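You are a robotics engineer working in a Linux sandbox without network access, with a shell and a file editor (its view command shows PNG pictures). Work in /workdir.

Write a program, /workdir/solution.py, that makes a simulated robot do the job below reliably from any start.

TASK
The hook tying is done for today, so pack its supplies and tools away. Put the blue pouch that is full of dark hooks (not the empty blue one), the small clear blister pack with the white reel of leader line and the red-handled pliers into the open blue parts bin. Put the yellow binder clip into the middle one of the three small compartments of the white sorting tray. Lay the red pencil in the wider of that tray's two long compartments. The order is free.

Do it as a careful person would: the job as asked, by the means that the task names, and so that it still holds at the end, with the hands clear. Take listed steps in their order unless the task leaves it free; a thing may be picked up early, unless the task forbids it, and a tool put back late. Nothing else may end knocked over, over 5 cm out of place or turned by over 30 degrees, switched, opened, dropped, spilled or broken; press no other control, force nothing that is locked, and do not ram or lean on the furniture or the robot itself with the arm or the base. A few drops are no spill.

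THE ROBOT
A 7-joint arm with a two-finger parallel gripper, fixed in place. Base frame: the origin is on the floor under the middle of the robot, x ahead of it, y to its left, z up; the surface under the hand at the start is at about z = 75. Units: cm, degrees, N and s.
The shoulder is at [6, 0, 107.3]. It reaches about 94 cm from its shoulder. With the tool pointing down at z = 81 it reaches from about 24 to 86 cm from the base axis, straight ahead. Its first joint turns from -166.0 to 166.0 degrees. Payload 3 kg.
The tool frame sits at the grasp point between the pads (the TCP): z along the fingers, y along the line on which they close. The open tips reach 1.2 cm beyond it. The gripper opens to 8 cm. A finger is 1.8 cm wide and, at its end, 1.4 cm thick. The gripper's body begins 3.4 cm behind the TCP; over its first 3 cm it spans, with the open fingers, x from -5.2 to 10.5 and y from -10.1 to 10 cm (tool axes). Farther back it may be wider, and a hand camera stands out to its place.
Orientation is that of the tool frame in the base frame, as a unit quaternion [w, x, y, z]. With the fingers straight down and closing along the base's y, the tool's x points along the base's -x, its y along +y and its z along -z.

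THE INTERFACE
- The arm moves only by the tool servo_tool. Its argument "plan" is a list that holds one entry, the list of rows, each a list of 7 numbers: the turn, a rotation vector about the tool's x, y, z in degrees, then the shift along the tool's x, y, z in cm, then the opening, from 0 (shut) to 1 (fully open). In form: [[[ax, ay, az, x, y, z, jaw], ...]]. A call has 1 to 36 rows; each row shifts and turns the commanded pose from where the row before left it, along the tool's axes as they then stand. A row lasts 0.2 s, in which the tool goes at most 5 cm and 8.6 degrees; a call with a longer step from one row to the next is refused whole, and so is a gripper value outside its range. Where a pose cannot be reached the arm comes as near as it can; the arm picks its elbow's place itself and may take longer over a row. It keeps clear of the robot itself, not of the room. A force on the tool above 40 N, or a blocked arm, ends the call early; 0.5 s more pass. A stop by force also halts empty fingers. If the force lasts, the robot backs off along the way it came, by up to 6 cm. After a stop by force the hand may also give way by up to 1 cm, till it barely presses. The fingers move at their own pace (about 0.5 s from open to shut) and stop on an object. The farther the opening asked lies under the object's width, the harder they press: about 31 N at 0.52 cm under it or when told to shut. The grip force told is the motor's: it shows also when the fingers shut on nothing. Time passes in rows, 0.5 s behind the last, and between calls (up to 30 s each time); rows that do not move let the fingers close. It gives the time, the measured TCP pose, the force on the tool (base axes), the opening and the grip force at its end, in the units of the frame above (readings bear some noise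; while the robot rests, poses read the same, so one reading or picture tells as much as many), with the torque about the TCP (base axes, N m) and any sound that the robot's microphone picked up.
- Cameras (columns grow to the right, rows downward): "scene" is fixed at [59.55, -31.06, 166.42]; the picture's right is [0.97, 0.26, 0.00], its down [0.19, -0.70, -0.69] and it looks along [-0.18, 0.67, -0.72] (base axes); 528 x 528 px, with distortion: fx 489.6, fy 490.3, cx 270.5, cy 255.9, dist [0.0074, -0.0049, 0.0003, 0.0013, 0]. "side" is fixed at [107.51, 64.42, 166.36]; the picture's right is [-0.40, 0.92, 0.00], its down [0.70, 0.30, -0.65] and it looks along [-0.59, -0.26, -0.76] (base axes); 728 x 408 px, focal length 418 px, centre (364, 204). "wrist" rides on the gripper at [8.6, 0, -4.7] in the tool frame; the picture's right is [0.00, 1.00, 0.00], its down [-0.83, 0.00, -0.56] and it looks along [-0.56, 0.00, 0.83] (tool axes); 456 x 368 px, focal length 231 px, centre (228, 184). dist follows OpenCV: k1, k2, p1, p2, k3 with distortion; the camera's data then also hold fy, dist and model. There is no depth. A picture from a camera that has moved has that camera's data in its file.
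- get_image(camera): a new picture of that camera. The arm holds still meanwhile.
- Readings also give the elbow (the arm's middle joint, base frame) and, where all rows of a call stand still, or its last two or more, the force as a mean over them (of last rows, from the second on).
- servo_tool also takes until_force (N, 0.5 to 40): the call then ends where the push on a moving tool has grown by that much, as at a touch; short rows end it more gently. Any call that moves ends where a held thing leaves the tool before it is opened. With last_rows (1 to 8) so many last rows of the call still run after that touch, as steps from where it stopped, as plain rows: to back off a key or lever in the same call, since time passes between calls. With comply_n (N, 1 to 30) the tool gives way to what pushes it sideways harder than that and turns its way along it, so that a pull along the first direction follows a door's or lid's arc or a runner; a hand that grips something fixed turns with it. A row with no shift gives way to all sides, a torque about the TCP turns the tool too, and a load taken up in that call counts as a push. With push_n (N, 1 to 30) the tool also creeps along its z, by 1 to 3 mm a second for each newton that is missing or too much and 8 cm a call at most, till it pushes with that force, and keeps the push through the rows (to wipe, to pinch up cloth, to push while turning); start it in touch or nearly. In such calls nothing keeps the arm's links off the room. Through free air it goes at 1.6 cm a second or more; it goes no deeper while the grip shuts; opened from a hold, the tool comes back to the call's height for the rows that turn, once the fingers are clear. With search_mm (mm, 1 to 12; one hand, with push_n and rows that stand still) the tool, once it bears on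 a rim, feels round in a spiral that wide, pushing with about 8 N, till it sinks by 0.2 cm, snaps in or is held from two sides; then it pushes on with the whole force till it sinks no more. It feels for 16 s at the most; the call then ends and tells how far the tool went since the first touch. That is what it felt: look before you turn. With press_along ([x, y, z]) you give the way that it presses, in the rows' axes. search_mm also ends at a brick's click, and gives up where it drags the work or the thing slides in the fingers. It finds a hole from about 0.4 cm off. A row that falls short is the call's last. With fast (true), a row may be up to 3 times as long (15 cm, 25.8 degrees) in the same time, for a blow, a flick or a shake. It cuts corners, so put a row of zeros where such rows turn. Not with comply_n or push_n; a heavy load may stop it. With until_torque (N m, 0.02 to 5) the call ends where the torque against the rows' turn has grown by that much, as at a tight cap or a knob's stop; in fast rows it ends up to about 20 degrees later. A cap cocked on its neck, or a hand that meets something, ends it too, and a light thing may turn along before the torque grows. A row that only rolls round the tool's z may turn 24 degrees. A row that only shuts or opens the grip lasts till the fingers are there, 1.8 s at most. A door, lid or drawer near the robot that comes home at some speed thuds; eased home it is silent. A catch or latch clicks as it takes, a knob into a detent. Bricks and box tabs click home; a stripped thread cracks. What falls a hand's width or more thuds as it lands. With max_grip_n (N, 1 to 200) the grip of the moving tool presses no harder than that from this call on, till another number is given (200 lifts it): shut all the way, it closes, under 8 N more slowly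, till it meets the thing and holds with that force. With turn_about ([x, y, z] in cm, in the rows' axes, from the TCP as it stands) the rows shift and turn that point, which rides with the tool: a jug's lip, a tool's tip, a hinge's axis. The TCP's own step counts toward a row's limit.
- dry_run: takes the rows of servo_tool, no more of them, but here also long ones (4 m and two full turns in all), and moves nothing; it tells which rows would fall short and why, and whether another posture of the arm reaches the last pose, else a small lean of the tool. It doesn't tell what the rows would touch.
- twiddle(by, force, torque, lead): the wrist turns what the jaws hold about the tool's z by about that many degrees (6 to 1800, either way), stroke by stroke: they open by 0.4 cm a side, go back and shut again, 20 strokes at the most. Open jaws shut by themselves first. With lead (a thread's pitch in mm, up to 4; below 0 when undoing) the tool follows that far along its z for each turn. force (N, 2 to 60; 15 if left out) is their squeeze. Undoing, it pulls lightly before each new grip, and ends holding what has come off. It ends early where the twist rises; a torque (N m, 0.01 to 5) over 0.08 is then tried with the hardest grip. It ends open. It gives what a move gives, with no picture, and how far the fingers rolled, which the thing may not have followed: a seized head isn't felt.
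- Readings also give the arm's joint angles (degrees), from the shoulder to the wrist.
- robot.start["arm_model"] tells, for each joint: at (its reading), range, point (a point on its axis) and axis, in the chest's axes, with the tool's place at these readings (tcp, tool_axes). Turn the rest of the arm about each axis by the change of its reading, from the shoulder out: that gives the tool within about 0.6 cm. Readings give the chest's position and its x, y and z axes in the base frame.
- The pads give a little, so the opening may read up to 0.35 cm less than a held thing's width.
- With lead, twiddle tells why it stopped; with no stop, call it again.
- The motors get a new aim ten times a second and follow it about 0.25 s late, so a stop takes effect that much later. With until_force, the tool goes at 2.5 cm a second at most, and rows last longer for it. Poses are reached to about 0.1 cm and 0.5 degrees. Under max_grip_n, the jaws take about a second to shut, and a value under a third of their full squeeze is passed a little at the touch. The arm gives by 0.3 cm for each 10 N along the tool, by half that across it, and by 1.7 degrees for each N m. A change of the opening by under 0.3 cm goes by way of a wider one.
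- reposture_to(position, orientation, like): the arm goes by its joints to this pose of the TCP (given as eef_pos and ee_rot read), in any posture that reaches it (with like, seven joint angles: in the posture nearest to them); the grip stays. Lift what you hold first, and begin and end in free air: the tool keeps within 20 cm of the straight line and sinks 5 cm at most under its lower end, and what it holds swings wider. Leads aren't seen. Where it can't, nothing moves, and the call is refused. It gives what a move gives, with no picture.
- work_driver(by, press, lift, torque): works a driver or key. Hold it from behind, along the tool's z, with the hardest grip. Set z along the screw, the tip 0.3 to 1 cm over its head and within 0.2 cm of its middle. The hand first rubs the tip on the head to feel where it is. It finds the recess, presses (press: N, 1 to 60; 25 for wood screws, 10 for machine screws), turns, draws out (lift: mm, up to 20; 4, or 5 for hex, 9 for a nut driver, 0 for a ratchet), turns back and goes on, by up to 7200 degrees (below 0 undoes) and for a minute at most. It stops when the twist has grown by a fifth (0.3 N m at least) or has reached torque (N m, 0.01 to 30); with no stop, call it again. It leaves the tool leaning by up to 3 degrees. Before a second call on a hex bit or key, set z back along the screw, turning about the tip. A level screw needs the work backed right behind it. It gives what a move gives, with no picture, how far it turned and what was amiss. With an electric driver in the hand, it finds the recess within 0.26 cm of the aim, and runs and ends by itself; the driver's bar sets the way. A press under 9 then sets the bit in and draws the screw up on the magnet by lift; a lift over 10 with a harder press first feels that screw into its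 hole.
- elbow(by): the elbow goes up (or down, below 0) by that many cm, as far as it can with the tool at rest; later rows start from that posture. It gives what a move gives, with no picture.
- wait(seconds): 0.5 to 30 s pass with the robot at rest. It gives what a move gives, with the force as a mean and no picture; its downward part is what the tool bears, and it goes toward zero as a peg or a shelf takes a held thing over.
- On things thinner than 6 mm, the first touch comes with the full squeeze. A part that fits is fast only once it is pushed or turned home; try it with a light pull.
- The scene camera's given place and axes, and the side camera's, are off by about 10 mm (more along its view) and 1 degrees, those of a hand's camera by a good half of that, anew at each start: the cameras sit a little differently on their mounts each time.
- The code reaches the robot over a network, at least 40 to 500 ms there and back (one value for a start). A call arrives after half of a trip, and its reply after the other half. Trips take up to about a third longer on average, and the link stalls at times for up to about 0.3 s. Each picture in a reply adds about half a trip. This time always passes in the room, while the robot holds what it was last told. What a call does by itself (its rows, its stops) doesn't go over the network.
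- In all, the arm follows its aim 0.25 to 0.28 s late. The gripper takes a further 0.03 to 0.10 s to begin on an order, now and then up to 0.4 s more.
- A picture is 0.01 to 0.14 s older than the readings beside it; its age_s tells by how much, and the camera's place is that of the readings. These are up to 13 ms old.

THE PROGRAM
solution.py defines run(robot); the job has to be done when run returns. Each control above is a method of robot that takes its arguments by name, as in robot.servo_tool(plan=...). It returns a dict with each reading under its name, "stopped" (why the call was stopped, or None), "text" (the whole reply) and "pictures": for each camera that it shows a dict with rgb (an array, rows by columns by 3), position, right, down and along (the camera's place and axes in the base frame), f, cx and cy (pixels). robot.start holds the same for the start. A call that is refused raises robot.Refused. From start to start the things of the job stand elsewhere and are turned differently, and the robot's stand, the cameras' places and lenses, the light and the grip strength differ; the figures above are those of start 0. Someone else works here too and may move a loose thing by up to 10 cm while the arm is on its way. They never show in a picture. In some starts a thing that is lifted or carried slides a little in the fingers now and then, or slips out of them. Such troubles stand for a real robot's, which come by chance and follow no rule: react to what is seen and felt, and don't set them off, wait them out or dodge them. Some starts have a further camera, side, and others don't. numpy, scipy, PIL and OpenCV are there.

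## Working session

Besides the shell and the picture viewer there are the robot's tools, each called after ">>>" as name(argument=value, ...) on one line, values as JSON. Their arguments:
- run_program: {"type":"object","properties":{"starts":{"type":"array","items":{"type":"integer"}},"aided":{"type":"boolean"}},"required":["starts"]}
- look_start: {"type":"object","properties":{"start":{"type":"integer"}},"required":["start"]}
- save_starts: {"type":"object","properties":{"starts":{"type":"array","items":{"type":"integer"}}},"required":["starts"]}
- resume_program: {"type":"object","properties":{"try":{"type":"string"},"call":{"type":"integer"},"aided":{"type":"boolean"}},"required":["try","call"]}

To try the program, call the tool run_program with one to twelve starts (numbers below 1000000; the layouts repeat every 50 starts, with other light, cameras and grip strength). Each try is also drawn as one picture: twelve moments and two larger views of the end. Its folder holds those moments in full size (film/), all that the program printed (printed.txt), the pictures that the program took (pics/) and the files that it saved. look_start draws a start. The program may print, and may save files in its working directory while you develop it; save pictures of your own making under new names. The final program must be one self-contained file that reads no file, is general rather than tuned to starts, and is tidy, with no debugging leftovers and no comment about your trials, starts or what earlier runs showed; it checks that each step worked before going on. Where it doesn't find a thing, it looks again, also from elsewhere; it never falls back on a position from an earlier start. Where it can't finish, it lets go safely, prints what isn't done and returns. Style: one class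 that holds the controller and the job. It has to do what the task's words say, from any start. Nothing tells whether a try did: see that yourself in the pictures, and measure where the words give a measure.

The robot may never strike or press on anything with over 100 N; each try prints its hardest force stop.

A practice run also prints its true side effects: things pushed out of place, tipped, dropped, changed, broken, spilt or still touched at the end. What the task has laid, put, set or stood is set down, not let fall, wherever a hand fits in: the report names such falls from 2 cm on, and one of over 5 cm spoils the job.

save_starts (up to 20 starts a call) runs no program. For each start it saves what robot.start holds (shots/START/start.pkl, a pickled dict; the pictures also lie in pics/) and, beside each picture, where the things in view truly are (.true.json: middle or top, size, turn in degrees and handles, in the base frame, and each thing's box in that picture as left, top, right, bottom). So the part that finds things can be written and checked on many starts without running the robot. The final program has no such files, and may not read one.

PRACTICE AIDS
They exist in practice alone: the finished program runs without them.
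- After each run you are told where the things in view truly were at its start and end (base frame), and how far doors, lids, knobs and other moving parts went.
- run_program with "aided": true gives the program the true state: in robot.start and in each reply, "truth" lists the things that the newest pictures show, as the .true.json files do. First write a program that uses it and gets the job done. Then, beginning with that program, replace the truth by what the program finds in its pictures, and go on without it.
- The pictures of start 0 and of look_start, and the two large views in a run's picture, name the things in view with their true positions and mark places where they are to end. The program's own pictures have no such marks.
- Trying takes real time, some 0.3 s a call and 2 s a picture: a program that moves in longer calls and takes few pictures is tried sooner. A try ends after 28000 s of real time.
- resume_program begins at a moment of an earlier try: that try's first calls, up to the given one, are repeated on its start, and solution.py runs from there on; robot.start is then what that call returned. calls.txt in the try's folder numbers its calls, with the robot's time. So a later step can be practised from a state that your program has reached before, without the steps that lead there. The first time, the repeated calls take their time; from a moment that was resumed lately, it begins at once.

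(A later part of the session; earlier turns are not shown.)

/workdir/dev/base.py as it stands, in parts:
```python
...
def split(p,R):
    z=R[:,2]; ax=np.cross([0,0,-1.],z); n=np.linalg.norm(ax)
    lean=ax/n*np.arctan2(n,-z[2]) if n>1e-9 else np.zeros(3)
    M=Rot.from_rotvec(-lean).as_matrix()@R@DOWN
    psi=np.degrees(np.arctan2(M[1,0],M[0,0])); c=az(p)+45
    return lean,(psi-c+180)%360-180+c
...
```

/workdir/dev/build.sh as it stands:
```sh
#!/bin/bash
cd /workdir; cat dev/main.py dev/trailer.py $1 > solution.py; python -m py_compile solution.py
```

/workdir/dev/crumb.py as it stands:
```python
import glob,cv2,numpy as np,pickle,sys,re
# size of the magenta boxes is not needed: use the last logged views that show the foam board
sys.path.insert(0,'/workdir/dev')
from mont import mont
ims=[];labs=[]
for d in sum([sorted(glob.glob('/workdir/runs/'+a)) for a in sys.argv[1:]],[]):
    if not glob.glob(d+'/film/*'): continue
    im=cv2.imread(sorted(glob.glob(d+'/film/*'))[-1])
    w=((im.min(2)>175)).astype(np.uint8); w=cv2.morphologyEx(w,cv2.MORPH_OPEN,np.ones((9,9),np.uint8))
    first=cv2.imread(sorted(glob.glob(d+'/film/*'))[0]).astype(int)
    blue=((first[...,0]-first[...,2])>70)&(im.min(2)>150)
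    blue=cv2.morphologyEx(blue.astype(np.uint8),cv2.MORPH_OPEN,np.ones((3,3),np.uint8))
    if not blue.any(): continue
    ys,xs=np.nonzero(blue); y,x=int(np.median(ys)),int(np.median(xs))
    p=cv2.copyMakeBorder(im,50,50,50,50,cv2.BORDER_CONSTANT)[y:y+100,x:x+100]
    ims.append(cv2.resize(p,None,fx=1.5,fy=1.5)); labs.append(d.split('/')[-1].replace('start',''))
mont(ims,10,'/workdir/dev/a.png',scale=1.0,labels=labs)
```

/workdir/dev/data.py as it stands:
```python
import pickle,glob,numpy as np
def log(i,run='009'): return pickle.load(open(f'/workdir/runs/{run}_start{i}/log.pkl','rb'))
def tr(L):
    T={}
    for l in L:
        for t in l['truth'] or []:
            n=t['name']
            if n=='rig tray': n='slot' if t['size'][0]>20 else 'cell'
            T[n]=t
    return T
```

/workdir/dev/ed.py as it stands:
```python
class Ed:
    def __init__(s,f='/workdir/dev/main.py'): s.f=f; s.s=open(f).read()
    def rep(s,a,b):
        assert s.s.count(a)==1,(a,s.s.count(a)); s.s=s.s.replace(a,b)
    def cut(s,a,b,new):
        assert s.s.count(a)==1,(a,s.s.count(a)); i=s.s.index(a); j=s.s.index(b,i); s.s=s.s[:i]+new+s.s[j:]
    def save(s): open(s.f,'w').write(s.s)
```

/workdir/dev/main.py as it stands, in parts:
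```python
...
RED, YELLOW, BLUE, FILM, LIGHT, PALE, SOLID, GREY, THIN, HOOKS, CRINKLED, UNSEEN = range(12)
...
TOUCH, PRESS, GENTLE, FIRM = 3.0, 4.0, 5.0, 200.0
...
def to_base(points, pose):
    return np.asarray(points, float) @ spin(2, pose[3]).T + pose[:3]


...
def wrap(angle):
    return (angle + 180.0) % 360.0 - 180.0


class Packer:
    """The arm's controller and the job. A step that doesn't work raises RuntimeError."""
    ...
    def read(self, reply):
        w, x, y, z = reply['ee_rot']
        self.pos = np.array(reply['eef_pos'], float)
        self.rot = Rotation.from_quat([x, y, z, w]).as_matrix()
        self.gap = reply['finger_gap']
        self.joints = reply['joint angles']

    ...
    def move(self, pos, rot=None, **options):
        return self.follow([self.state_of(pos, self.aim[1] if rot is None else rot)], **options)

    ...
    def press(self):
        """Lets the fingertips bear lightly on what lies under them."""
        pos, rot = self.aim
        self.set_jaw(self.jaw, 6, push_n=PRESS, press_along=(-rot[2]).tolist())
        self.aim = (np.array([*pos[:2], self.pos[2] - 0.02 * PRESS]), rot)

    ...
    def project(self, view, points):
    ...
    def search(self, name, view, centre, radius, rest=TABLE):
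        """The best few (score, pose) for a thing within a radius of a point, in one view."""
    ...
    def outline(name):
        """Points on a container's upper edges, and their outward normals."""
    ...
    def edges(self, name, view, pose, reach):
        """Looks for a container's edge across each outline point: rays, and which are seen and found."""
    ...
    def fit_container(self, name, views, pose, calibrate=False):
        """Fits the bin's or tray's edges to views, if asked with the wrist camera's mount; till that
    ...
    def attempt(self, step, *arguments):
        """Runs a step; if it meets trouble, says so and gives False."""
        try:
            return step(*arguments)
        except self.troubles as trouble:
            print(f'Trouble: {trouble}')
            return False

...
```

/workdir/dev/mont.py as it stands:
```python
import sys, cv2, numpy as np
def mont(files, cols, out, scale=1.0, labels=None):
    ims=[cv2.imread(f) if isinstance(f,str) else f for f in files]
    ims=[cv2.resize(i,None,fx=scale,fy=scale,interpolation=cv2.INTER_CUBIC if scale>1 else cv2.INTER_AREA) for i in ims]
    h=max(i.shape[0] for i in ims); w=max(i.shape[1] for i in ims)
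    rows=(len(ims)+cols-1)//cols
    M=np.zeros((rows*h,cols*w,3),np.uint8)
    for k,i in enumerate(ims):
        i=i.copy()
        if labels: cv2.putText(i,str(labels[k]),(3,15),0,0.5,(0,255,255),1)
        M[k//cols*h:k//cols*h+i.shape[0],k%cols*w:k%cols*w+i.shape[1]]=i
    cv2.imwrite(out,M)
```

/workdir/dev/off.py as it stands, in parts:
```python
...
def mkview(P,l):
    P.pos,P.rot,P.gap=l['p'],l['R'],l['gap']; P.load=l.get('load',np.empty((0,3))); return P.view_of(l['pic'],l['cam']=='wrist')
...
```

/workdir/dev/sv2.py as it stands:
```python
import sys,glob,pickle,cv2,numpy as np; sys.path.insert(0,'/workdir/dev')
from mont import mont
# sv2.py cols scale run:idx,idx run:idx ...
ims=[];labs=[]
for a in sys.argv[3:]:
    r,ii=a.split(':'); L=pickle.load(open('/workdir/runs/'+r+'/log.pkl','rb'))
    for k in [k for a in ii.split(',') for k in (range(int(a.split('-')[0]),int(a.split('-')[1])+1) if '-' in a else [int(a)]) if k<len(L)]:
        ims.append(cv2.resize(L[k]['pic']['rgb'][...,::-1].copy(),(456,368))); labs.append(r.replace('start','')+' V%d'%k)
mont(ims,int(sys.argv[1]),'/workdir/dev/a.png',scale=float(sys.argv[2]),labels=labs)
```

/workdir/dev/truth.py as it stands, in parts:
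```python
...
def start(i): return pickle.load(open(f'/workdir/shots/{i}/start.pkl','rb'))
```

View /workdir/dev/a.png

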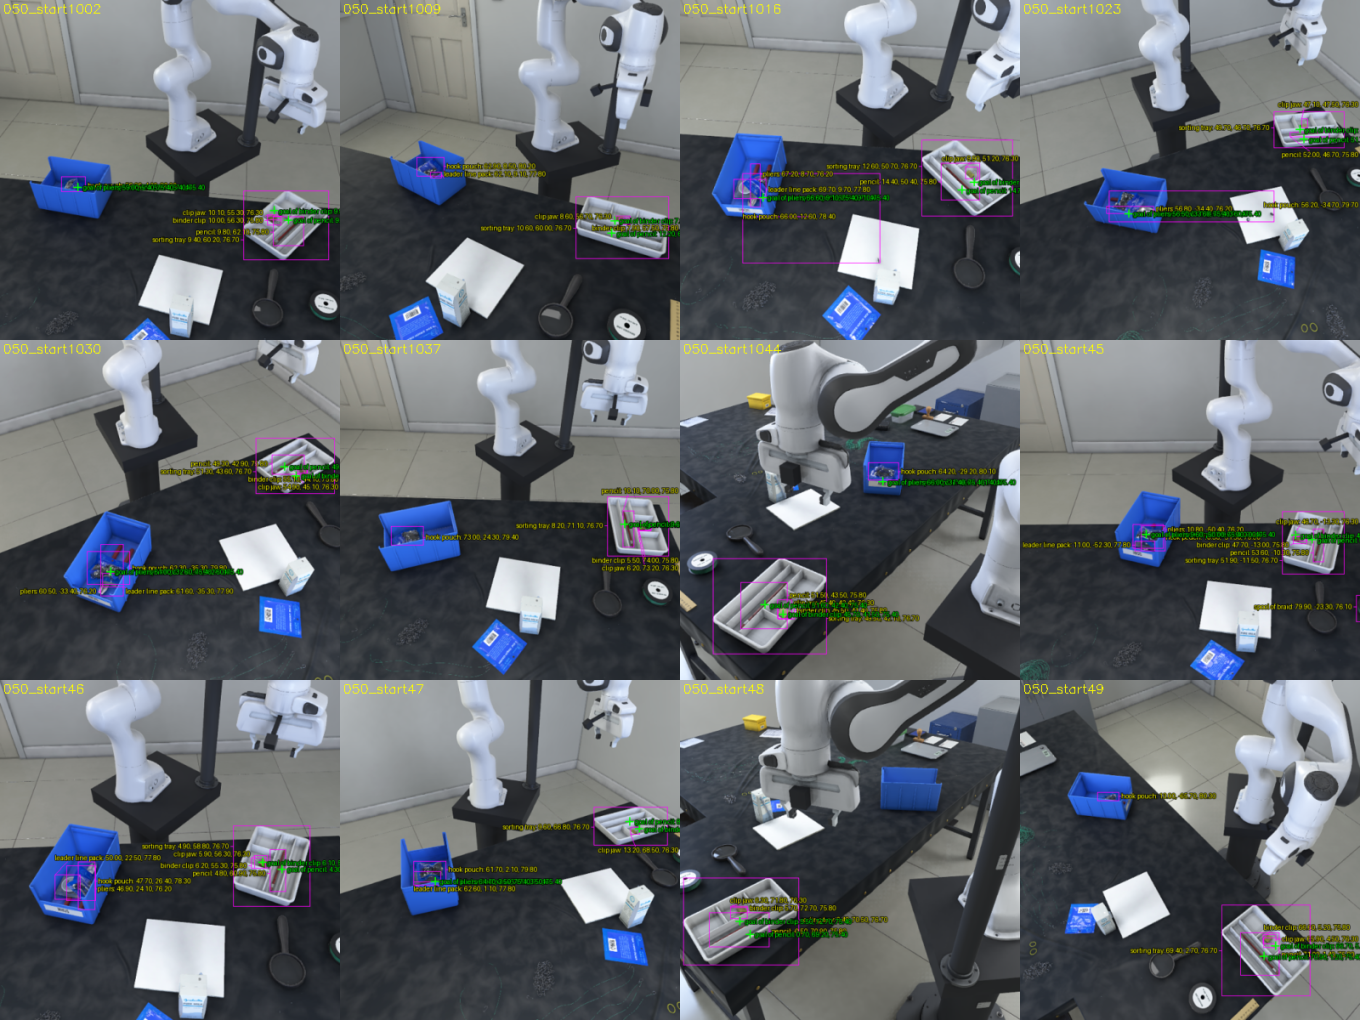

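```bash
cd /workdir; cat > dev/lumps.py <<'E'
import glob,cv2,numpy as np,sys,re,os
def lost(d):
    im=cv2.imread(d+'/film.png')[600:,:640].astype(int); b,g,r=im[...,0],im[...,1],im[...,2]
    mag=((r>200)&(b>200)&(g<80)).astype(np.uint8)
    blue=((b-r>70)&(b-g>45)&(g>25)&(mag==0)).astype(np.uint8); blue=cv2.morphologyEx(blue,cv2.MORPH_CLOSE,np.ones((11,11),np.uint8))
    n,lab,st,_=cv2.connectedComponentsWithStats(blue)
    if n<2: return None
    x,y,w,h,a=st[1+st[1:,4].argmax()]
    out=0
    for k,ax in (((1,25),0),((25,1),1)):
        m=cv2.morphologyEx(mag,cv2.MORPH_OPEN,np.ones(k,np.uint8)); 
        for X,Y,W,H,A in cv2.connectedComponentsWithStats(m)[2][1:]:
            if X<x+w-4 and X+W>x+4 and Y<y+h-4 and Y+H>y+4:
                out=max(out,x-X,X+W-x-w,y-Y,Y+H-y-h)
    return out
def gaps(d):
    if not os.path.exists(d+'/trace.txt'): return ''
    t=open(d+'/trace.txt').read(); o=[]
    for m in re.finditer(r"> pick\(pouch,\{'x': 0, 'heading': (\d+), 'twist': 0, 'pitch': (\d+), 'roll': (-?\d+).*?(?=> (?:lies|recover))",t,re.S):
        z=re.findall(r'#\d+ t\d+ p\[.*?, ([\d.]+)\] g([\d.]+)',m.group(0)); g=[(a,b) for a,b in z if float(b)<7.5]
        o.append('p%s z%s '%(m.group(2),g[0][0] if g else '')+'/'.join(b[:3] for a,b in g))
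    return ' | '.join(o)
if __name__=='__main__':
    N=L=0
    for d in sum([sorted(glob.glob('/workdir/runs/'+a)) for a in sys.argv[2:]],[]):
        g=gaps(d)
        if os.path.exists(d+'/trace.txt') and not g: continue
        o=lost(d); N+=1; L+=(o or 0)>12
        if (o or 0)>12 or sys.argv[1]=='all': print(d.split('/')[-1].replace('start',''),'LOST' if (o or 0)>12 else '    ',g)
    print(L,'of',N)
E
python dev/lumps.py lost "03*" "04*" "05*"; python dev/lumps.py all "049*"
```

```text
0 of 129
049_263      p8 z77.18 2.2/1.5/1.5/0.9/0.9
049_264      p8 z77.19 2.1/1.5/1.5/0.4/0.5/0.5
049_267      p8 z77.18 2.2/1.9/1.9/0.6
049_270      p8 z77.13 1.9/1.7/1.4/1.4/1.4/1.4
049_274      p8 z77.21 2.3/2.1/2.1/0.5/0.4/0.4
049_275      p0 z77.13 1.9/1.5/1.5/1.5/1.5/1.5
049_276      p0 z77.16 2.3/1.5/1.5/1.5/1.4/1.4
049_278      p0 z77.12 1.8/1.6/1.6/1.6/1.6/1.6
049_279      p0 z77.13 2.0/1.7/1.7/1.7/1.6/1.6
049_280      p0 z77.11 2.1/2.0/2.0/1.6/1.6/1.6
049_281      p16 z77.22 1.7/1.6/1.6/1.3/1.3/1.3
049_283      p0 z77.09 2.3/1.5/1.0/1.0/1.0
0 of 12
```

```bash
cd /workdir; python - <<'E'
import cv2,glob,numpy as np,sys,json
sys.path.insert(0,'dev')
from mont import mont
def blue(f):
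    im=cv2.imread(f).astype(int); return ((im[...,0]-im[...,2]>70)).mean()
ims=[];labs=[]
for s in (49,48,1037,1009):
    fs=sorted(glob.glob('runs/050_start%d/pics/*wrist.png'%s))
    good=[f for f in fs[22:] if blue(f)>0.16]
    pick=[good[-1]] if s!=49 else [good[1],good[3],good[-1]]
    for f in pick: ims.append(cv2.imread(f)); labs.append('%d %s'%(s,f.split('/')[-1][:3]))
mont(ims,3,'/workdir/dev/a.png',scale=0.8,labels=labs)
E
```

```text
(no output)
```

View /workdir/dev/a.png

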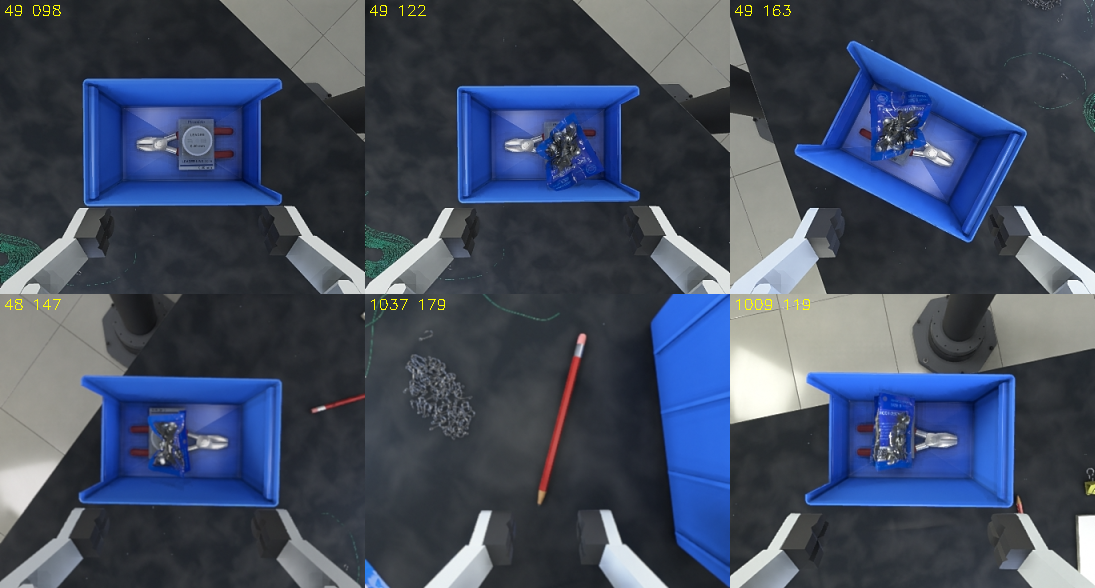

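```bash
cd /workdir; python - <<'E'
import cv2
im=cv2.imread('runs/050_start1016/film.png')[600:,:640]; print(im.shape); print(im[305:313,230].tolist())
E
sed -i 's/mag=((r>200)&(b>200)&(g<80))/mag=((r-g>55)\&(b-g>55))/' dev/lumps.py; python dev/lumps.py lost "03*" "04*" "05*"
```

```text
(400, 640, 3)
[[63, 58, 53], [62, 56, 52], [61, 55, 50], [65, 53, 55], [190, 18, 187], [61, 55, 50], [61, 55, 50], [61, 56, 50]]
032_66 LOST p0 z77.1 2.6/2.3/2.3/2.2/2.2/6.2/6.2
033_83 LOST p0 z77.1 2.3/1.6/1.1/0.7/0.7/4.7/4.7
035_63 LOST p0 z77.08 2.2/1.9/1.8/1.4/4.9/0.0 | p0 z77.0 2.0/1.4/1.5/1.5/5.0/0.0 | p0 z76.4 6.2 | p0 z76.41 2.9/1.6/1.3/1.3/4.9/0.0 | p0 z76.42 1.6/0.8/0.5/0.7/0.7/4.7/4.7
035_82 LOST p0 z77.11 3.1/1.7/0.8/0.6/4.9/0.0 | p0 z77.16 3.1/2.3/2.3/2.2/5.0/0.0 | p0 z76.41 2.1/1.8/1.8/1.5/5.0/0.0 | p0 z76.34 3.1/2.2/2.1/2.1/2.0/6.0/6.0
035_84 LOST p0 z77.18 1.9/1.6/1.6/1.6/5.0/0.0 | p0 z77.05 1.4/1.0/0.7/0.6/4.9/0.0 | p0 z76.38 2.1/2.1/1.5/1.5/5.0/0.0 | p0 z76.35 2.4/2.0/1.7/1.6/1.6/5.6/5.6
037_76 LOST p8 z77.22 1.9/1.5/1.5/1.4/4.9/0.0 | p0 z77.73 1.3/0.5/0.5/0.5/4.9/0.0 | p0 z77.15 2.6/2.5/2.5/2.4/5.0/0.0 | p0 z76.76 2.2/1.9/1.9/1.4/1.4/5.4/5.4
037_82 LOST p0 z77.08 2.3/2.1/2.1/1.8/5.0/0.0 | p0 z77.36 1.6/1.0/1.1/1.1/4.9/0.0 | p0 z76.59 2.3/2.2/1.3/0.9/4.9/0.0 | p0 z  | p0 z  | p0 z  | p0 z76.62 2.3/1.9/1.7/1.7/1.7/5.7/5.7
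037_84 LOST p0 z77.15 1.8/1.2/0.9/0.9/4.9/0.0 | p0 z77.54 1.8/1.1/1.1/1.1/4.9/0.0 | p0 z76.48 3.2/2.7/2.4/2.0/5.0/2.6 | p8 z77.09 3.3/2.9/2.9/2.9/2.4/6.4/6.4
041_40 LOST 
041_42 LOST 
045_227 LOST p0 z77.12 2.0/2.0/2.0/0.8/0.9
048_250 LOST p8 z77.2 2.0/2.0/2.0/1.4/1.0/1.0
050_1023 LOST 
13 of 129
```

```bash
cd /workdir; awk '{printf "%s:%s%s ", $1, $2, ($4=="get_image"?"i":($4=="elbow"?"e":""))}' runs/050_start1037/calls.txt | tail -c 760; echo; ls runs/050_start1037/pics | grep png | tail -22 | tr '\n' ' '; echo; python - <<'E'
import glob,json
for f in sorted(glob.glob('/workdir/runs/050_start1037/pics/*wrist.json'))[-17:]:
    j=json.load(open(f)); print(f.split('/')[-1][:3],[round(x) for x in j['position']],end='; ')
E
grep -h -B3 'passed its\|the force on the tool p' runs/049_start280/trace.txt | cut -c1-170
```

```text
i 90:241.5 91:242.9 92:244.8 93:247.7 94:248.1i 95:251.1 96:251.4i 97:255.9 98:256.3i 99:261.5 100:261.9i 101:264.6 102:265.0i 103:267.3 104:269.6 105:271.1 106:272.8 107:274.7 108:277.2 109:280.9 110:281.2i 111:286.1 112:287.6 113:289.1 114:291.1 115:294.1 116:294.6i 117:300.2 118:300.6i 119:311.8 120:312.2i 121:314.7 122:318.4 123:319.9 124:321.0 125:322.3 126:323.6 127:324.9 128:326.2 129:328.9 130:330.8 131:332.8 132:337.5 133:337.9i 134:344.2 135:344.6i 136:362.9 137:363.3i 138:365.9 139:369.9 140:371.4 141:373.5 142:378.8 143:379.2i 144:385.0 145:385.4i 146:390.1 147:390.5i 148:393.3 149:393.7i 150:396.1 151:398.4 152:401.5 153:403.3 154:404.8 155:407.3 156:414.3 157:414.7i 158:422.5 159:424.0 160:425.7 161:428.6 162:430.7 163:431.1i 164:434.8 
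100_wrist.png 102_wrist.png 111_wrist.png 113_wrist.png 119_wrist.png 121_wrist.png 124_wrist.png 126_wrist.png 128_wrist.png 137_wrist.png 144_wrist.png 146_wrist.png 149_wrist.png 163_wrist.png 165_wrist.png 168_wrist.png 174_wrist.png 177_wrist.png 179_wrist.png 181_wrist.png 190_wrist.png 197_wrist.png 
121 [69, 27, 109]; 124 [33, 57, 101]; 126 [41, 59, 90]; 128 [41, 59, 85]; 137 [12, 67, 90]; 144 [5, 74, 101]; 146 [79, 44, 101]; 149 [71, 40, 87]; 163 [8, 71, 104]; 165 [76, 42, 101]; 168 [83, 48, 93]; 174 [8, 71, 104]; 177 [79, 41, 101]; 179 [78, 44, 94]; 181 [78, 44, 89]; 190 [9, 69, 103]; 197 [10, 70, 101];   #52 t119 p[49.37, -7.95, 77.63] g8.01 F[0.7, 0.6, 0.0] T[-0.01, -0.02, -0.02] q[-2, 21, -7, 144, -22, 17, -57]  
  #53 t121 p[49.39, -7.95, 76.99] g8.01 F[-1.7, 0.0, -0.8] T[-0.03, 0.02, 0.0] q[-1, 22, -8, 144, -22, 17, -56] stopped in row 7: the force on the tool changed by as much
  #54 t122 p[49.36, -7.93, 77.14] g8.01 F[-0.4, -0.2, -0.7] T[-0.03, 0.03, -0.01] q[-2, 21, -8, 144, -22, 17, -56]  
  #55 t123 p[49.45, -7.77, 77.92] g0.00 F[-0.5, -0.2, 0.2] T[0.0, -0.02, -0.03] q[-2, 20, -7, 144, -22, 18, -57] stopped in row 2: the force on the tool passed its limit 
```

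```bash
cd /workdir; cat > solution.py <<'E'
import cv2
def run(robot):
    print(robot.start['text'][:900])
    for c in ('scene','wrist'):
        robot.get_image(camera=c)
E
```

```text
(no output)
```

>>> resume_program(try="050_start1037", call=139, aided=true)

```text
start 1037: the program ran to its end; ended at 364 s after 2 calls; force stops 0; side effects: none; picture: runs/051_start1037/film.png
truly, at the start (base frame, cm): hook pouch middle [57.5, 60.3, 76.0]; leader line pack middle [33.1, 33.7, 76.0], turned -47.0 degrees; binder clip middle [32.0, 56.2, 75.4], turned -163.0 degrees; rig tray top [5.6, 74.0, 75.4], turned -138.0 degrees; pliers middle [42.7, 43.1, 75.8], turned 149.0 degrees; pencil middle [78.5, 42.5, 75.4], turned 108.0 degrees; rig tray top [9.6, 69.6, 75.4], turned -138.0 degrees; clip jaw middle [33.0, 56.5, 75.9], turned to -0.0 degrees (shut 0.0, open 24.0)
truly, at the end (base frame, cm): hook pouch middle [72.6, 25.0, 79.9]; leader line pack middle [71.9, 25.7, 77.8], turned 154.0 degrees; binder clip middle [5.4, 74.0, 75.8], turned 131.0 degrees; rig tray top [5.6, 73.9, 75.4], turned -138.0 degrees; pliers middle [70.2, 27.0, 76.2], turned 154.0 degrees; pencil middle [76.6, 41.7, 75.4], turned 125.0 degrees; rig tray top [9.6, 69.5, 75.4], turned -138.0 degrees; hook of the near heap middle [84.0, 49.1, 75.0], turned 127.0 degrees; hook of the near heap middle [83.6, 50.0, 75.0], turned -54.0 degrees; hook of the near heap middle [83.9, 49.6, 75.2], turned 115.0 degrees; hook of the near heap middle [83.5, 50.1, 75.1], turned -161.0 degrees; hook of the near heap middle [84.8, 48.4, 75.1], turned 15.0 degrees; hook of the near heap middle [84.5, 49.4, 75.2], turned -57.0 degrees; hook of the near heap middle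 [85.0, 48.7, 75.2], turned 75.0 degrees; hook of the near heap middle [84.2, 50.3, 75.1], turned -98.0 degrees; hook of the near heap middle [85.1, 48.5, 75.1], turned 161.0 degrees
truly, parts that move: clip jaw turns from 0 (shut) to 24 (open) degrees: -0 at the start, -0 to -0 on the way, -0 at the end
time_s: 362.2
eef_pos: [76.77, 46.01, 76.47]
ee_rot: [-0.03, 0.97, 0.169, 0.17]
ft_force: [-0.5, 0.4, 0.8]
torque: [0.03, -0.02, -0.02]
finger_gap: 0.0
finger_force: 33.3
joint angles: [27.5, 76.3, 12.0, 47.0, -23.5, 39.2, -155.3]
elbow: [34.04, 16.82, 106.86]
joints allow a turn about the tool's z of: [290.0, -60.0]
chest position: [-0.0, -0.0, 107.3]
chest axes: [[1.0, 0.0, 0.0], [0.0, 1.0, 0.0], [0.0, 0.0, 1.0]]
stopped in row 14: the force on the tool changed by as much as was asked; the commanded pose now lies on the row's line, as far along as the tool got
```

```bash
cd /workdir; cp dev/main_v12.py solution.py; d=$(ls -d runs/051*); ls $d/pics | tail -6; python - <<E
import cv2,glob,numpy as np
s=cv2.imread(sorted(glob.glob('$d/pics/*scene.png'))[-1]); w=cv2.imread(sorted(glob.glob('$d/pics/*wrist.png'))[-1])
cv2.imwrite('dev/a.png',np.hstack([cv2.resize(s,(528,528)),cv2.resize(w,(654,528))]))
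E
```

```text
173_scene.json
173_scene.png
174_wrist.json
174_wrist.png
```

View /workdir/dev/a.png

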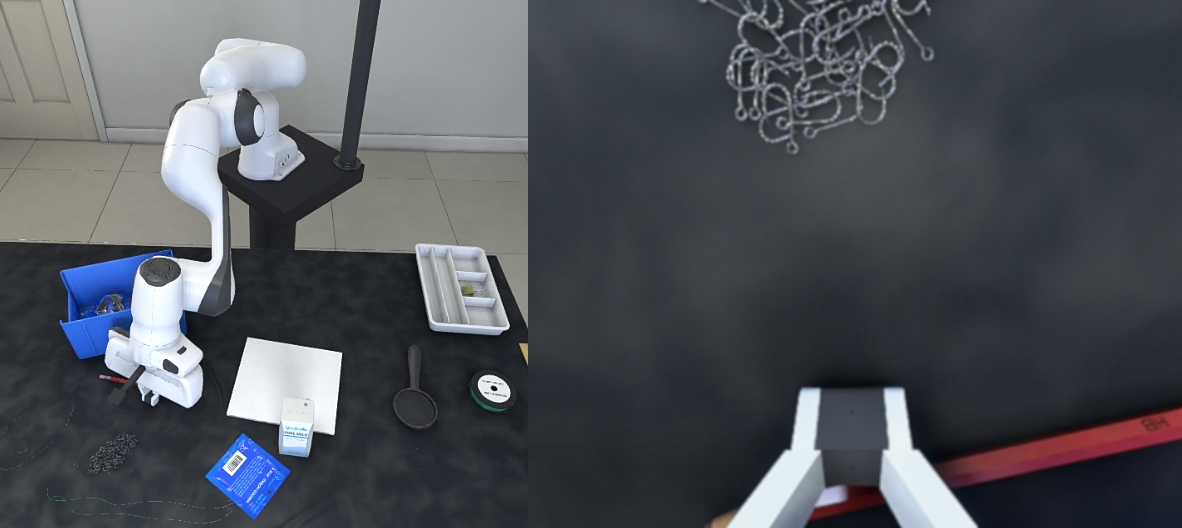

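```bash
cd /workdir/dev; cat > e46.py <<'E'
from ed import Ed
e=Ed()
e.rep('''    def settle(self, height):
''','''    def feel_down(self, pos):
        """Comes down to a place, the last stretch slowly; tells if it touched something."""
        return (self.move(pos + (0, 0, 0.9), until_force=TOUCH)
                or self.move(pos, speed=1.0, until_force=TOUCH))

    def settle(self, height):
''')
e.rep('''        touched = (self.move(pos + (0, 0, 0.9), until_force=TOUCH)
                   or self.move(pos, speed=1.0, until_force=TOUCH))
''','''        touched = self.feel_down(pos)
''')
e.rep('''        if self.move(pos, speed=1.5, until_force=TOUCH):
            self.press()
''','''        if self.feel_down(pos):
            self.press()
''')
e.save()
E
python e46.py; cat > x_pouch.py <<'E'
_sj = Packer.set_jaw
def _sj2(self, opening, rows=3, **o):
    if o.get('max_grip_n') == GENTLE:
        o['max_grip_n'] = 2.0
        _sj(self, opening, rows, **o)
    return _sj(self, opening, rows, **o)
Packer.set_jaw = _sj2
def MAIN(P):
    P.attempt(P.survey)
    print(P.attempt(P.pack_away, 'pouch'))
E
cd ..; dev/build.sh dev/x_pouch.py
```

```text
(no output)
```

>>> run_program(starts=[1016,1023,250,227,40,42], aided=true)

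```text
start 1016: the program ran to its end; ended at 141 s after 59 calls; force stops 0; side effects: none; picture: runs/052_start1016/film.png
truly, at the start (base frame, cm): hook pouch middle [54.0, 49.7, 76.0]; blue bin top [66.6, 9.1, 75.4], turned 135.0 degrees; leader line pack middle [35.8, 42.2, 76.0], turned -152.0 degrees; binder clip middle [32.6, 20.8, 75.4], turned 56.0 degrees; rig tray top [8.8, 51.1, 75.4], turned -97.0 degrees; pliers middle [46.6, 26.4, 75.8], turned 45.0 degrees; pencil middle [68.9, 40.2, 75.4], turned -68.0 degrees; rig tray top [14.7, 50.4, 75.4], turned -97.0 degrees; clip jaw middle [32.0, 19.9, 75.9], turned to -0.0 degrees (shut 0.0, open 24.0); parts bin middle [66.6, 9.1, 81.2], turned 135.0 degrees
truly, at the end (base frame, cm): hook pouch middle [69.1, 11.3, 76.5]; blue bin top [66.6, 9.1, 75.4], turned 135.0 degrees; leader line pack middle [35.8, 42.2, 76.0], turned -152.0 degrees; binder clip middle [32.6, 20.8, 75.4], turned 56.0 degrees; rig tray top [8.8, 51.1, 75.4], turned -97.0 degrees; pliers middle [46.6, 26.4, 75.8], turned 45.0 degrees; pencil middle [68.9, 40.2, 75.4], turned -68.0 degrees; rig tray top [14.7, 50.4, 75.4], turned -97.0 degrees; parts bin middle [66.6, 9.1, 81.2], turned 135.0 degrees; single fishing line middle [93.9, 26.9, 75.0]; clip jaw middle [32.0, 19.9, 75.9], turned to -0.0 degrees (shut 0.0, open 24.0)
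truly, parts that move: clip jaw turns from 0 (shut) to 24 (open) degrees: -0 at the start, -0 to -0 on the way, -0 at the end
True

start 1023: the program ran to its end; ended at 174 s after 77 calls; force stops 0; side effects: none; picture: runs/052_start1023/film.png
truly, at the start (base frame, cm): hook pouch middle [78.3, 6.9, 76.0]; blue bin top [56.5, -33.6, 75.4], turned -35.0 degrees; leader line pack middle [42.2, 25.6, 76.0], turned 106.0 degrees; binder clip middle [42.7, -4.8, 75.4], turned -23.0 degrees; rig tray top [46.1, 47.8, 75.4], turned -107.0 degrees; pliers middle [54.7, -2.4, 75.8], turned -92.0 degrees; pencil middle [85.2, -14.4, 75.4], turned -86.0 degrees; rig tray top [51.7, 46.1, 75.4], turned -107.0 degrees; clip jaw middle [41.7, -4.4, 75.9], turned to -0.0 degrees (shut 0.0, open 24.0)
truly, at the end (base frame, cm): hook pouch middle [56.7, -34.2, 77.1]; blue bin top [56.5, -33.6, 75.4], turned -35.0 degrees; leader line pack middle [42.2, 25.6, 76.0], turned 106.0 degrees; binder clip middle [42.7, -4.8, 75.4], turned -23.0 degrees; rig tray top [46.1, 47.8, 75.4], turned -107.0 degrees; pliers middle [54.7, -2.4, 75.8], turned -92.0 degrees; pencil middle [85.2, -14.4, 75.4], turned -86.0 degrees; rig tray top [51.7, 46.1, 75.4], turned -107.0 degrees; parts bin middle [56.5, -33.6, 81.2], turned -35.0 degrees; single fishing line middle [90.4, -37.4, 75.0]; clip jaw middle [41.7, -4.4, 75.9], turned to -0.0 degrees (shut 0.0, open 24.0)
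truly, parts that move: clip jaw turns from 0 (shut) to 24 (open) degrees: -0 at the start, -0 to -0 on the way, -0 at the end
Trouble: stopped in row 5: the held thing left the tool; the commanded pose is now the measured one
True

start 250: the program ran to its end; ended at 187 s after 72 calls; force stops 0; side effects: none; picture: runs/052_start250/film.png
truly, at the start (base frame, cm): hook pouch middle [57.5, 60.3, 76.0]; blue bin top [63.8, 23.5, 75.4], turned -102.0 degrees; leader line pack middle [33.5, 56.1, 76.0], turned 123.0 degrees; binder clip middle [49.0, 44.8, 75.4], turned -18.0 degrees; rig tray top [13.8, 64.0, 75.4], turned 119.0 degrees; pliers middle [41.5, 37.7, 75.8], turned -79.0 degrees; pencil middle [81.4, 34.4, 75.4], turned 126.0 degrees; rig tray top [8.6, 61.2, 75.4], turned 119.0 degrees; sorting tray middle [10.5, 62.2, 76.7], turned 119.0 degrees
truly, at the end (base frame, cm): hook pouch middle [61.9, 24.7, 76.6]; blue bin top [63.8, 23.5, 75.4], turned -102.0 degrees; leader line pack middle [33.5, 56.1, 76.0], turned 123.0 degrees; rig tray top [13.8, 64.0, 75.4], turned 119.0 degrees; pliers middle [41.5, 37.7, 75.8], turned -79.0 degrees; pencil middle [81.4, 34.4, 75.4], turned 126.0 degrees; rig tray top [8.6, 61.2, 75.4], turned 119.0 degrees; parts bin middle [63.8, 23.5, 81.2], turned -102.0 degrees; clip jaw middle [48.0, 45.1, 75.9], turned to -0.0 degrees (shut 0.0, open 24.0); single fishing line middle [97.5, 37.5, 75.0]; foam board middle [54.7, 61.4, 75.3], turned -54.0 degrees
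truly, parts that move: clip jaw turns from 0 (shut) to 24 (open) degrees: -0 at the start, -0 to -0 on the way, -0 at the end
Trouble: stopped in row 5: the held thing left the tool; the commanded pose is now the measured one
True

start 227: the program ran to its end; ended at 195 s after 77 calls; force stops 0; side effects: none; picture: runs/052_start227/film.png
truly, at the start (base frame, cm): hook pouch middle [57.5, 60.3, 76.0]; blue bin top [79.9, 12.8, 75.4], turned 84.0 degrees; leader line pack middle [33.1, 57.9, 76.0], turned -77.0 degrees; binder clip middle [35.0, 34.3, 75.4], turned -161.0 degrees; rig tray top [12.8, 61.5, 75.4], turned 48.0 degrees; pliers middle [57.7, 25.1, 75.8], turned 2.0 degrees; pencil middle [64.1, 39.1, 75.4], turned 131.0 degrees; rig tray top [8.4, 65.4, 75.4], turned 48.0 degrees
truly, at the end (base frame, cm): hook pouch middle [77.6, 11.9, 76.6]; blue bin top [79.9, 12.8, 75.4], turned 84.0 degrees; leader line pack middle [33.1, 57.9, 76.0], turned -77.0 degrees; rig tray top [12.8, 61.5, 75.4], turned 48.0 degrees; pliers middle [57.7, 25.1, 75.8], turned 2.0 degrees; pencil middle [64.1, 39.1, 75.4], turned 131.0 degrees; rig tray top [8.4, 65.4, 75.4], turned 48.0 degrees; parts bin middle [79.9, 12.8, 81.2], turned 84.0 degrees; single fishing line middle [97.4, 37.5, 75.0]; buried line of the bundle middle [110.4, 33.1, 75.0]; buried line of the bundle middle [110.3, 33.5, 75.0]; buried line of the bundle middle [110.9, 33.3, 75.0]; buried line of the bundle middle [111.0, 33.3, 75.0]; buried line of the bundle middle [111.4, 33.5, 75.0]; buried line of the bundle middle [111.5, 33.6, 75.0]; buried line of the bundle middle [112.0, 33.2, 75.0]
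truly, parts that move: clip jaw turns from 0 (shut) to 24 (open) degrees: -0 at the start, -0 to -0 on the way, -0 at the end
Trouble: stopped in row 5: the held thing left the tool; the commanded pose is now the measured one
True

start 40: the program ran to its end; ended at 134 s after 57 calls; force stops 0; side effects: none; picture: runs/052_start40/film.png
truly, at the start (base frame, cm): hook pouch middle [54.0, 49.7, 76.0]; blue bin top [63.6, 15.1, 75.4], turned 64.0 degrees; leader line pack middle [37.5, 41.5, 76.0], turned -104.0 degrees; binder clip middle [17.3, 33.2, 75.4], turned 0.0 degrees; rig tray top [8.0, 57.4, 75.4], turned -143.0 degrees; pliers middle [37.4, 22.5, 75.8], turned 11.0 degrees; pencil middle [79.5, 35.1, 75.4], turned 135.0 degrees; rig tray top [11.5, 52.7, 75.4], turned -143.0 degrees; parts bin middle [63.6, 15.1, 81.2], turned 64.0 degrees
truly, at the end (base frame, cm): hook pouch middle [65.0, 16.6, 76.8]; blue bin top [63.6, 15.1, 75.4], turned 64.0 degrees; leader line pack middle [37.5, 41.5, 76.0], turned -104.0 degrees; binder clip middle [17.3, 33.2, 75.4], turned 0.0 degrees; rig tray top [8.0, 57.4, 75.4], turned -143.0 degrees; pliers middle [37.4, 22.5, 75.8], turned 11.0 degrees; pencil middle [79.5, 35.1, 75.4], turned 135.0 degrees; rig tray top [11.5, 52.7, 75.4], turned -143.0 degrees; parts bin middle [63.6, 15.1, 81.2], turned 64.0 degrees; single fishing line middle [93.9, 26.9, 75.0]; foam board middle [51.2, 50.7, 75.3], turned -54.0 degrees; hook rig middle [86.2, 48.9, 75.0]
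truly, parts that move: clip jaw turns from 0 (shut) to 24 (open) degrees: -0 at the start, -0 to -0 on the way, -0 at the end
True

start 42: the program ran to its end; ended at 301 s after 128 calls; force stops 0; side effects: none; picture: runs/052_start42/film.png
truly, at the start (base frame, cm): hook pouch middle [57.5, 53.2, 76.0]; blue bin top [66.2, 5.8, 75.4], turned -29.0 degrees; leader line pack middle [32.5, 45.4, 76.0], turned 69.0 degrees; binder clip middle [18.8, 44.5, 75.4], turned -34.0 degrees; rig tray top [3.9, 58.1, 75.4], turned -60.0 degrees; pliers middle [43.0, 26.1, 75.8], turned -82.0 degrees; pencil middle [76.5, 33.1, 75.4], turned 111.0 degrees; rig tray top [9.0, 61.0, 75.4], turned -60.0 degrees
truly, at the end (base frame, cm): hook pouch middle [65.2, 4.5, 77.4]; blue bin top [66.2, 5.8, 75.4], turned -29.0 degrees; leader line pack middle [32.5, 45.4, 76.0], turned 69.0 degrees; binder clip middle [18.8, 44.5, 75.4], turned -34.0 degrees; rig tray top [3.9, 58.1, 75.4], turned -60.0 degrees; pliers middle [43.0, 26.1, 75.8], turned -82.0 degrees; pencil middle [76.5, 33.1, 75.4], turned 111.0 degrees; rig tray top [9.0, 61.0, 75.4], turned -60.0 degrees; parts bin middle [66.2, 5.8, 81.2], turned -29.0 degrees
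truly, parts that move: clip jaw turns from 0 (shut) to 24 (open) degrees: -0 at the start, -0 to -0 on the way, -0 at the end
Trouble: the bin did not stay in place
Trouble: the bin did not stay in place
Trouble: the bin did not stay in place
True
```

```bash
cd /workdir; cp dev/main_v12.py solution.py; python dev/lumps.py all "052*"; python dev/crumb.py "052*"
```

```text
052_1016      p8 z77.2 3.7/2.7/2.0/2.0/1.6/1.6
052_1023      p0 z77.13 4.9/4.9/2.9 | p0 z77.0 4.2/3.4/1.3/0.7/0.6/0.6/0.6
052_227      p0 z77.13 4.9/4.9/3.3 | p0 z76.99 2.4/2.4/1.3/0.6/0.6/0.6/0.6
052_250      p0 z77.13 4.5/3.7/1.2 | p0 z77.0 2.8/2.8/1.2/1.1/1.1/1.1/1.1
052_40      p0 z77.12 3.9/3.5/1.9/1.0/1.0/1.0/0.9
052_42 LOST p0 z77.13 5.6/4.5/2.4/2.2/0.9 | p0 z77.23 2.0/2.0/2.0/2.0/1.6 | p0 z77.2 2.3/2.0/1.6/1.6/1.6 | p0 z77.35 1.8/1.8/1.5/1.5/1.5/1.5/1.5
1 of 6
```

View /workdir/dev/a.png

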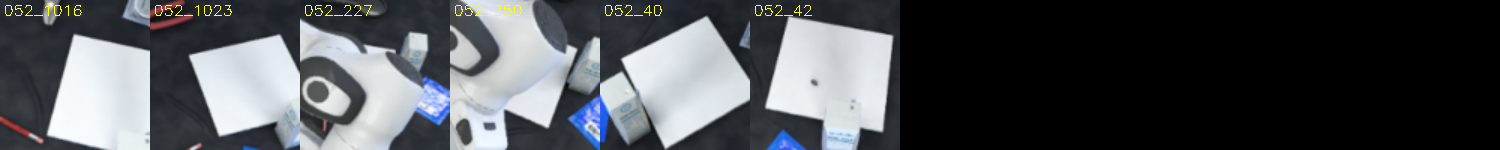

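```bash
cd /workdir; grep 'rim_in_view' runs/052_start42/trace.txt | tr '\n' ' '; python - <<'E'
import re,glob,pickle,numpy as np
v=[]
for f in sorted(glob.glob('runs/04[2-9]*/trace.txt')+glob.glob('runs/03[89]*/trace.txt')):
    t=open(f).read()
    v+=[(float(m),f.split('/')[1]) for m in re.findall(r'> deliver\(pouch(?:(?!> deliver).)*?rim_in_view\(bin\) = ([\d.]+)',t,re.S)]
print(len(v),sorted(v)[:8])
L=pickle.load(open('runs/052_start42/log.pkl','rb'))
print([k for k,l in enumerate(L) if len(l['load'])])
E
python - <<'E'
import pickle,subprocess
L=pickle.load(open('/workdir/runs/052_start42/log.pkl','rb'))
k=[k for k,l in enumerate(L) if len(l['load'])][:4]
subprocess.run(['python','/workdir/dev/sv2.py','4','0.75','052_start42:'+','.join(map(str,k))])
E
```

```text
  rim_in_view(bin) = 0.52   rim_in_view(bin) = 0.50   rim_in_view(bin) = 0.52   rim_in_view(bin) = 1.00   rim_in_view(bin) = 1.00 52 [(0.92, '048_start251'), (0.92, '048_start254'), (0.95, '042_start117'), (0.95, '042_start87'), (0.95, '049_start264'), (0.96, '043_start153'), (0.96, '045_start221'), (0.96, '049_start274')]
[20, 21, 26, 27, 32, 33, 38, 39]
```

View /workdir/dev/a.png

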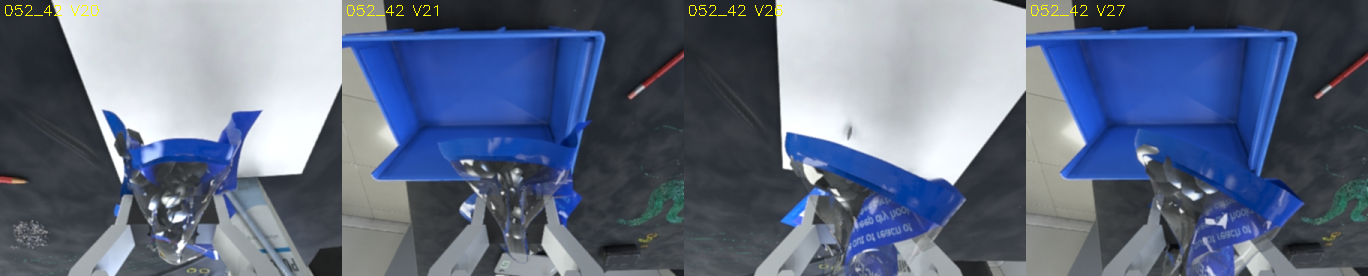

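```bash
cd /workdir/dev; cat > t47.py <<'E'
from off import *
L=pickle.load(open('/workdir/runs/052_start42/log.pkl','rb'))
ims=[]
for a in (20,38):
    P=Packer(); P.where=dict(L[a+1]['where']); P.mount=L[a]['mount']
    P.covered=mkview(P,L[a]).maps[...,BLUE]>0.3; v=mkview(P,L[a+1])
    _,seen,found=P.edges('bin',v,P.where['bin'],0.5); pts,nrm=P.outline('bin')
    print(P.where['bin'],P.mount,L[a+1]['p'],[(int(seen[(nrm==n).all(1)].sum()),int(found[(nrm==n).all(1)].sum())) for n in ((0,1,0),(0,-1,0),(1,0,0),(-1,0,0))])
    im=L[a+1]['pic']['rgb'][...,::-1].copy(); im[v.maps[...,UNSEEN]>0]//=2; im=cv2.resize(im,None,fx=1.5,fy=1.5)
    for q,s,f in zip(P.project(v,to_base(pts,P.where['bin'])),seen,found):
        cv2.circle(im,tuple((q*1.5).astype(int)),2,(0,255,0) if f else (0,0,255) if s else (0,255,255),-1)
    ims.append(im[:420])
cv2.imwrite('a.png',np.hstack(ims))
E
python t47.py; grep 'fit_bin' ../runs/052_start42/trace.txt | cut -c1-120 | head -6
```

```text
[ 67.52   8.15  75.   149.96] [-0.04  0.19  0.41  0.15  0.27 -0.85] [68.72 10.27 97.09] [(12, 2), (7, 7), (0, 0), (2, 2)]
[ 66.24   5.83  75.   330.16] [-0.04  0.19  0.41  0.15  0.27 -0.85] [64.84  3.89 97.12] [(12, 12), (7, 7), (2, 2), (0, 0)]
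    fit_bin((V15),[ 66.49   7.07  75.   154.  ]) = (0.95,[ 67.5    8.15  75.04 149.99])
  fit_bin((V15,V16),[ 67.5    8.15  75.04 149.99]) = (0.81,[ 67.52   8.15  75.   149.96])
  fit_bin((V22),[ 66.32   6.35  75.   147.  ]) = (0.78,[ 67.24   7.65  75.08 150.08])
  fit_bin((V28),[ 66.04   5.85  75.   147.  ]) = (0.80,[ 67.34   7.75  75.09 150.08])
  fit_bin((V34),[ 66.14   5.95  75.   147.  ]) = (0.83,[ 66.24   5.83  75.   330.16])
  fit_bin((V41),[ 66.24   6.43  75.   154.  ]) = (0.85,[ 66.15   5.78  75.   330.08])
```

View /workdir/dev/a.png

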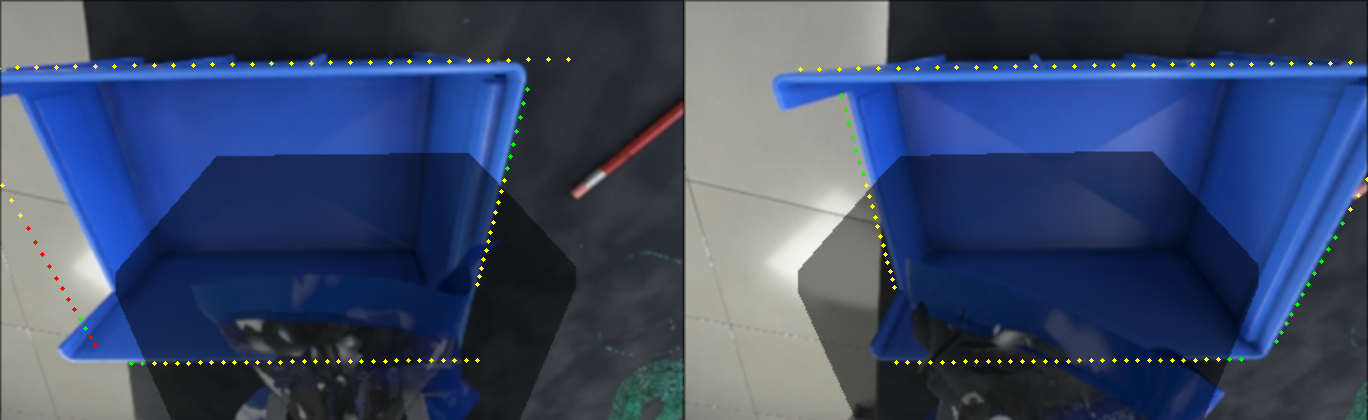

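```bash
cd /workdir/dev; cat > t48.py <<'E'
from off import *
import re,glob,os
out=[]
dirs=sorted(glob.glob('/workdir/runs/0[45]*/log.pkl')+glob.glob('/workdir/runs/03[0-9]*/log.pkl'))[int(sys.argv[1])::2]
for f in dirs:
    d=os.path.dirname(f); t=open(d+'/trace.txt').read()
    m=re.search(r'fit_bin\(\(V(\d+),V(\d+)\),\[([^\]]*)\]\) = \(([\d.]+),\[([^\]]*)\]',t)
    if not m: continue
    L=pickle.load(open(f,'rb')); a,b=int(m.group(1)),int(m.group(2))
    T=[x for l in L[:b+1] for x in (l['truth'] or []) if x['name'] in('blue bin','parts bin')]
    if not T: continue
    T=T[-1]; tp=np.r_[(T.get('centre') or T.get('top'))[:2],75,T['yaw']]
    P=Packer(); P.mount=L[b]['mount']; P.where=dict(L[b]['where'])
    two=[mkview(P,L[a]),mkview(P,L[b])]; more=[mkview(P,l) for l in L[:4]]
    g=np.array(m.group(3).split(),float); g[3]+=180*(abs(wrap(g[3]-tp[3]))>90)
    row=[]
    for views in (two[:1],two,two+more):
        r=[P.fit_container('bin',views,g+(0,0,0,k)) for k in (0,180)]
        row+=[r[0][0],r[1][0],np.hypot(*(r[0][1]-tp)[:2])]
    print(d.split('/')[-1].replace('start',''),*['%.2f'%x for x in row],flush=True)
E
export OMP_NUM_THREADS=1 OPENBLAS_NUM_THREADS=1; python t48.py 0 > o1.txt & python t48.py 1 > o2.txt; wait; cat o1.txt o2.txt | python -c "
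import sys,numpy as np
R=[l.split() for l in sys.stdin]; n=[r[0] for r in R]; A=np.array([r[1:] for r in R],float); print(len(A))
for k,name in enumerate(('one','two','six')):
    d=A[:,3*k]-A[:,3*k+1]; o=np.argsort(d)[:6]; print(name,'margin',[(n[i],float(round(d[i],2))) for i in o],'min score',np.sort(A[:,3*k])[:4],'err',np.sort(A[:,3*k+2])[-4:],np.median(A[:,3*k+2]))
"; grep 052_42 o1.txt o2.txt
```

```text
152
one margin [('052_42', -0.95), ('037_76', 0.0), ('033_76', 0.01), ('045_216', 0.05), ('045_206', 0.06), ('043_161', 0.06)] min score [0.   0.82 0.83 0.93] err [0.26 0.28 0.28 2.69] 0.09
two margin [('052_42', -0.81), ('044_156', 0.09), ('030_67', 0.15), ('033_79', 0.16), ('031_55', 0.16), ('042_117', 0.17)] min score [0.   0.86 0.86 0.88] err [0.24 0.24 0.24 2.69] 0.09
six margin [('052_42', -0.72), ('032_61', 0.08), ('031_56', 0.08), ('037_84', 0.14), ('035_84', 0.16), ('034_84', 0.17)] min score [0.   0.71 0.82 0.85] err [0.24 0.25 0.32 2.69] 0.1
o2.txt:052_42 0.00 0.95 2.69 0.00 0.81 2.69 0.00 0.72 2.69
```

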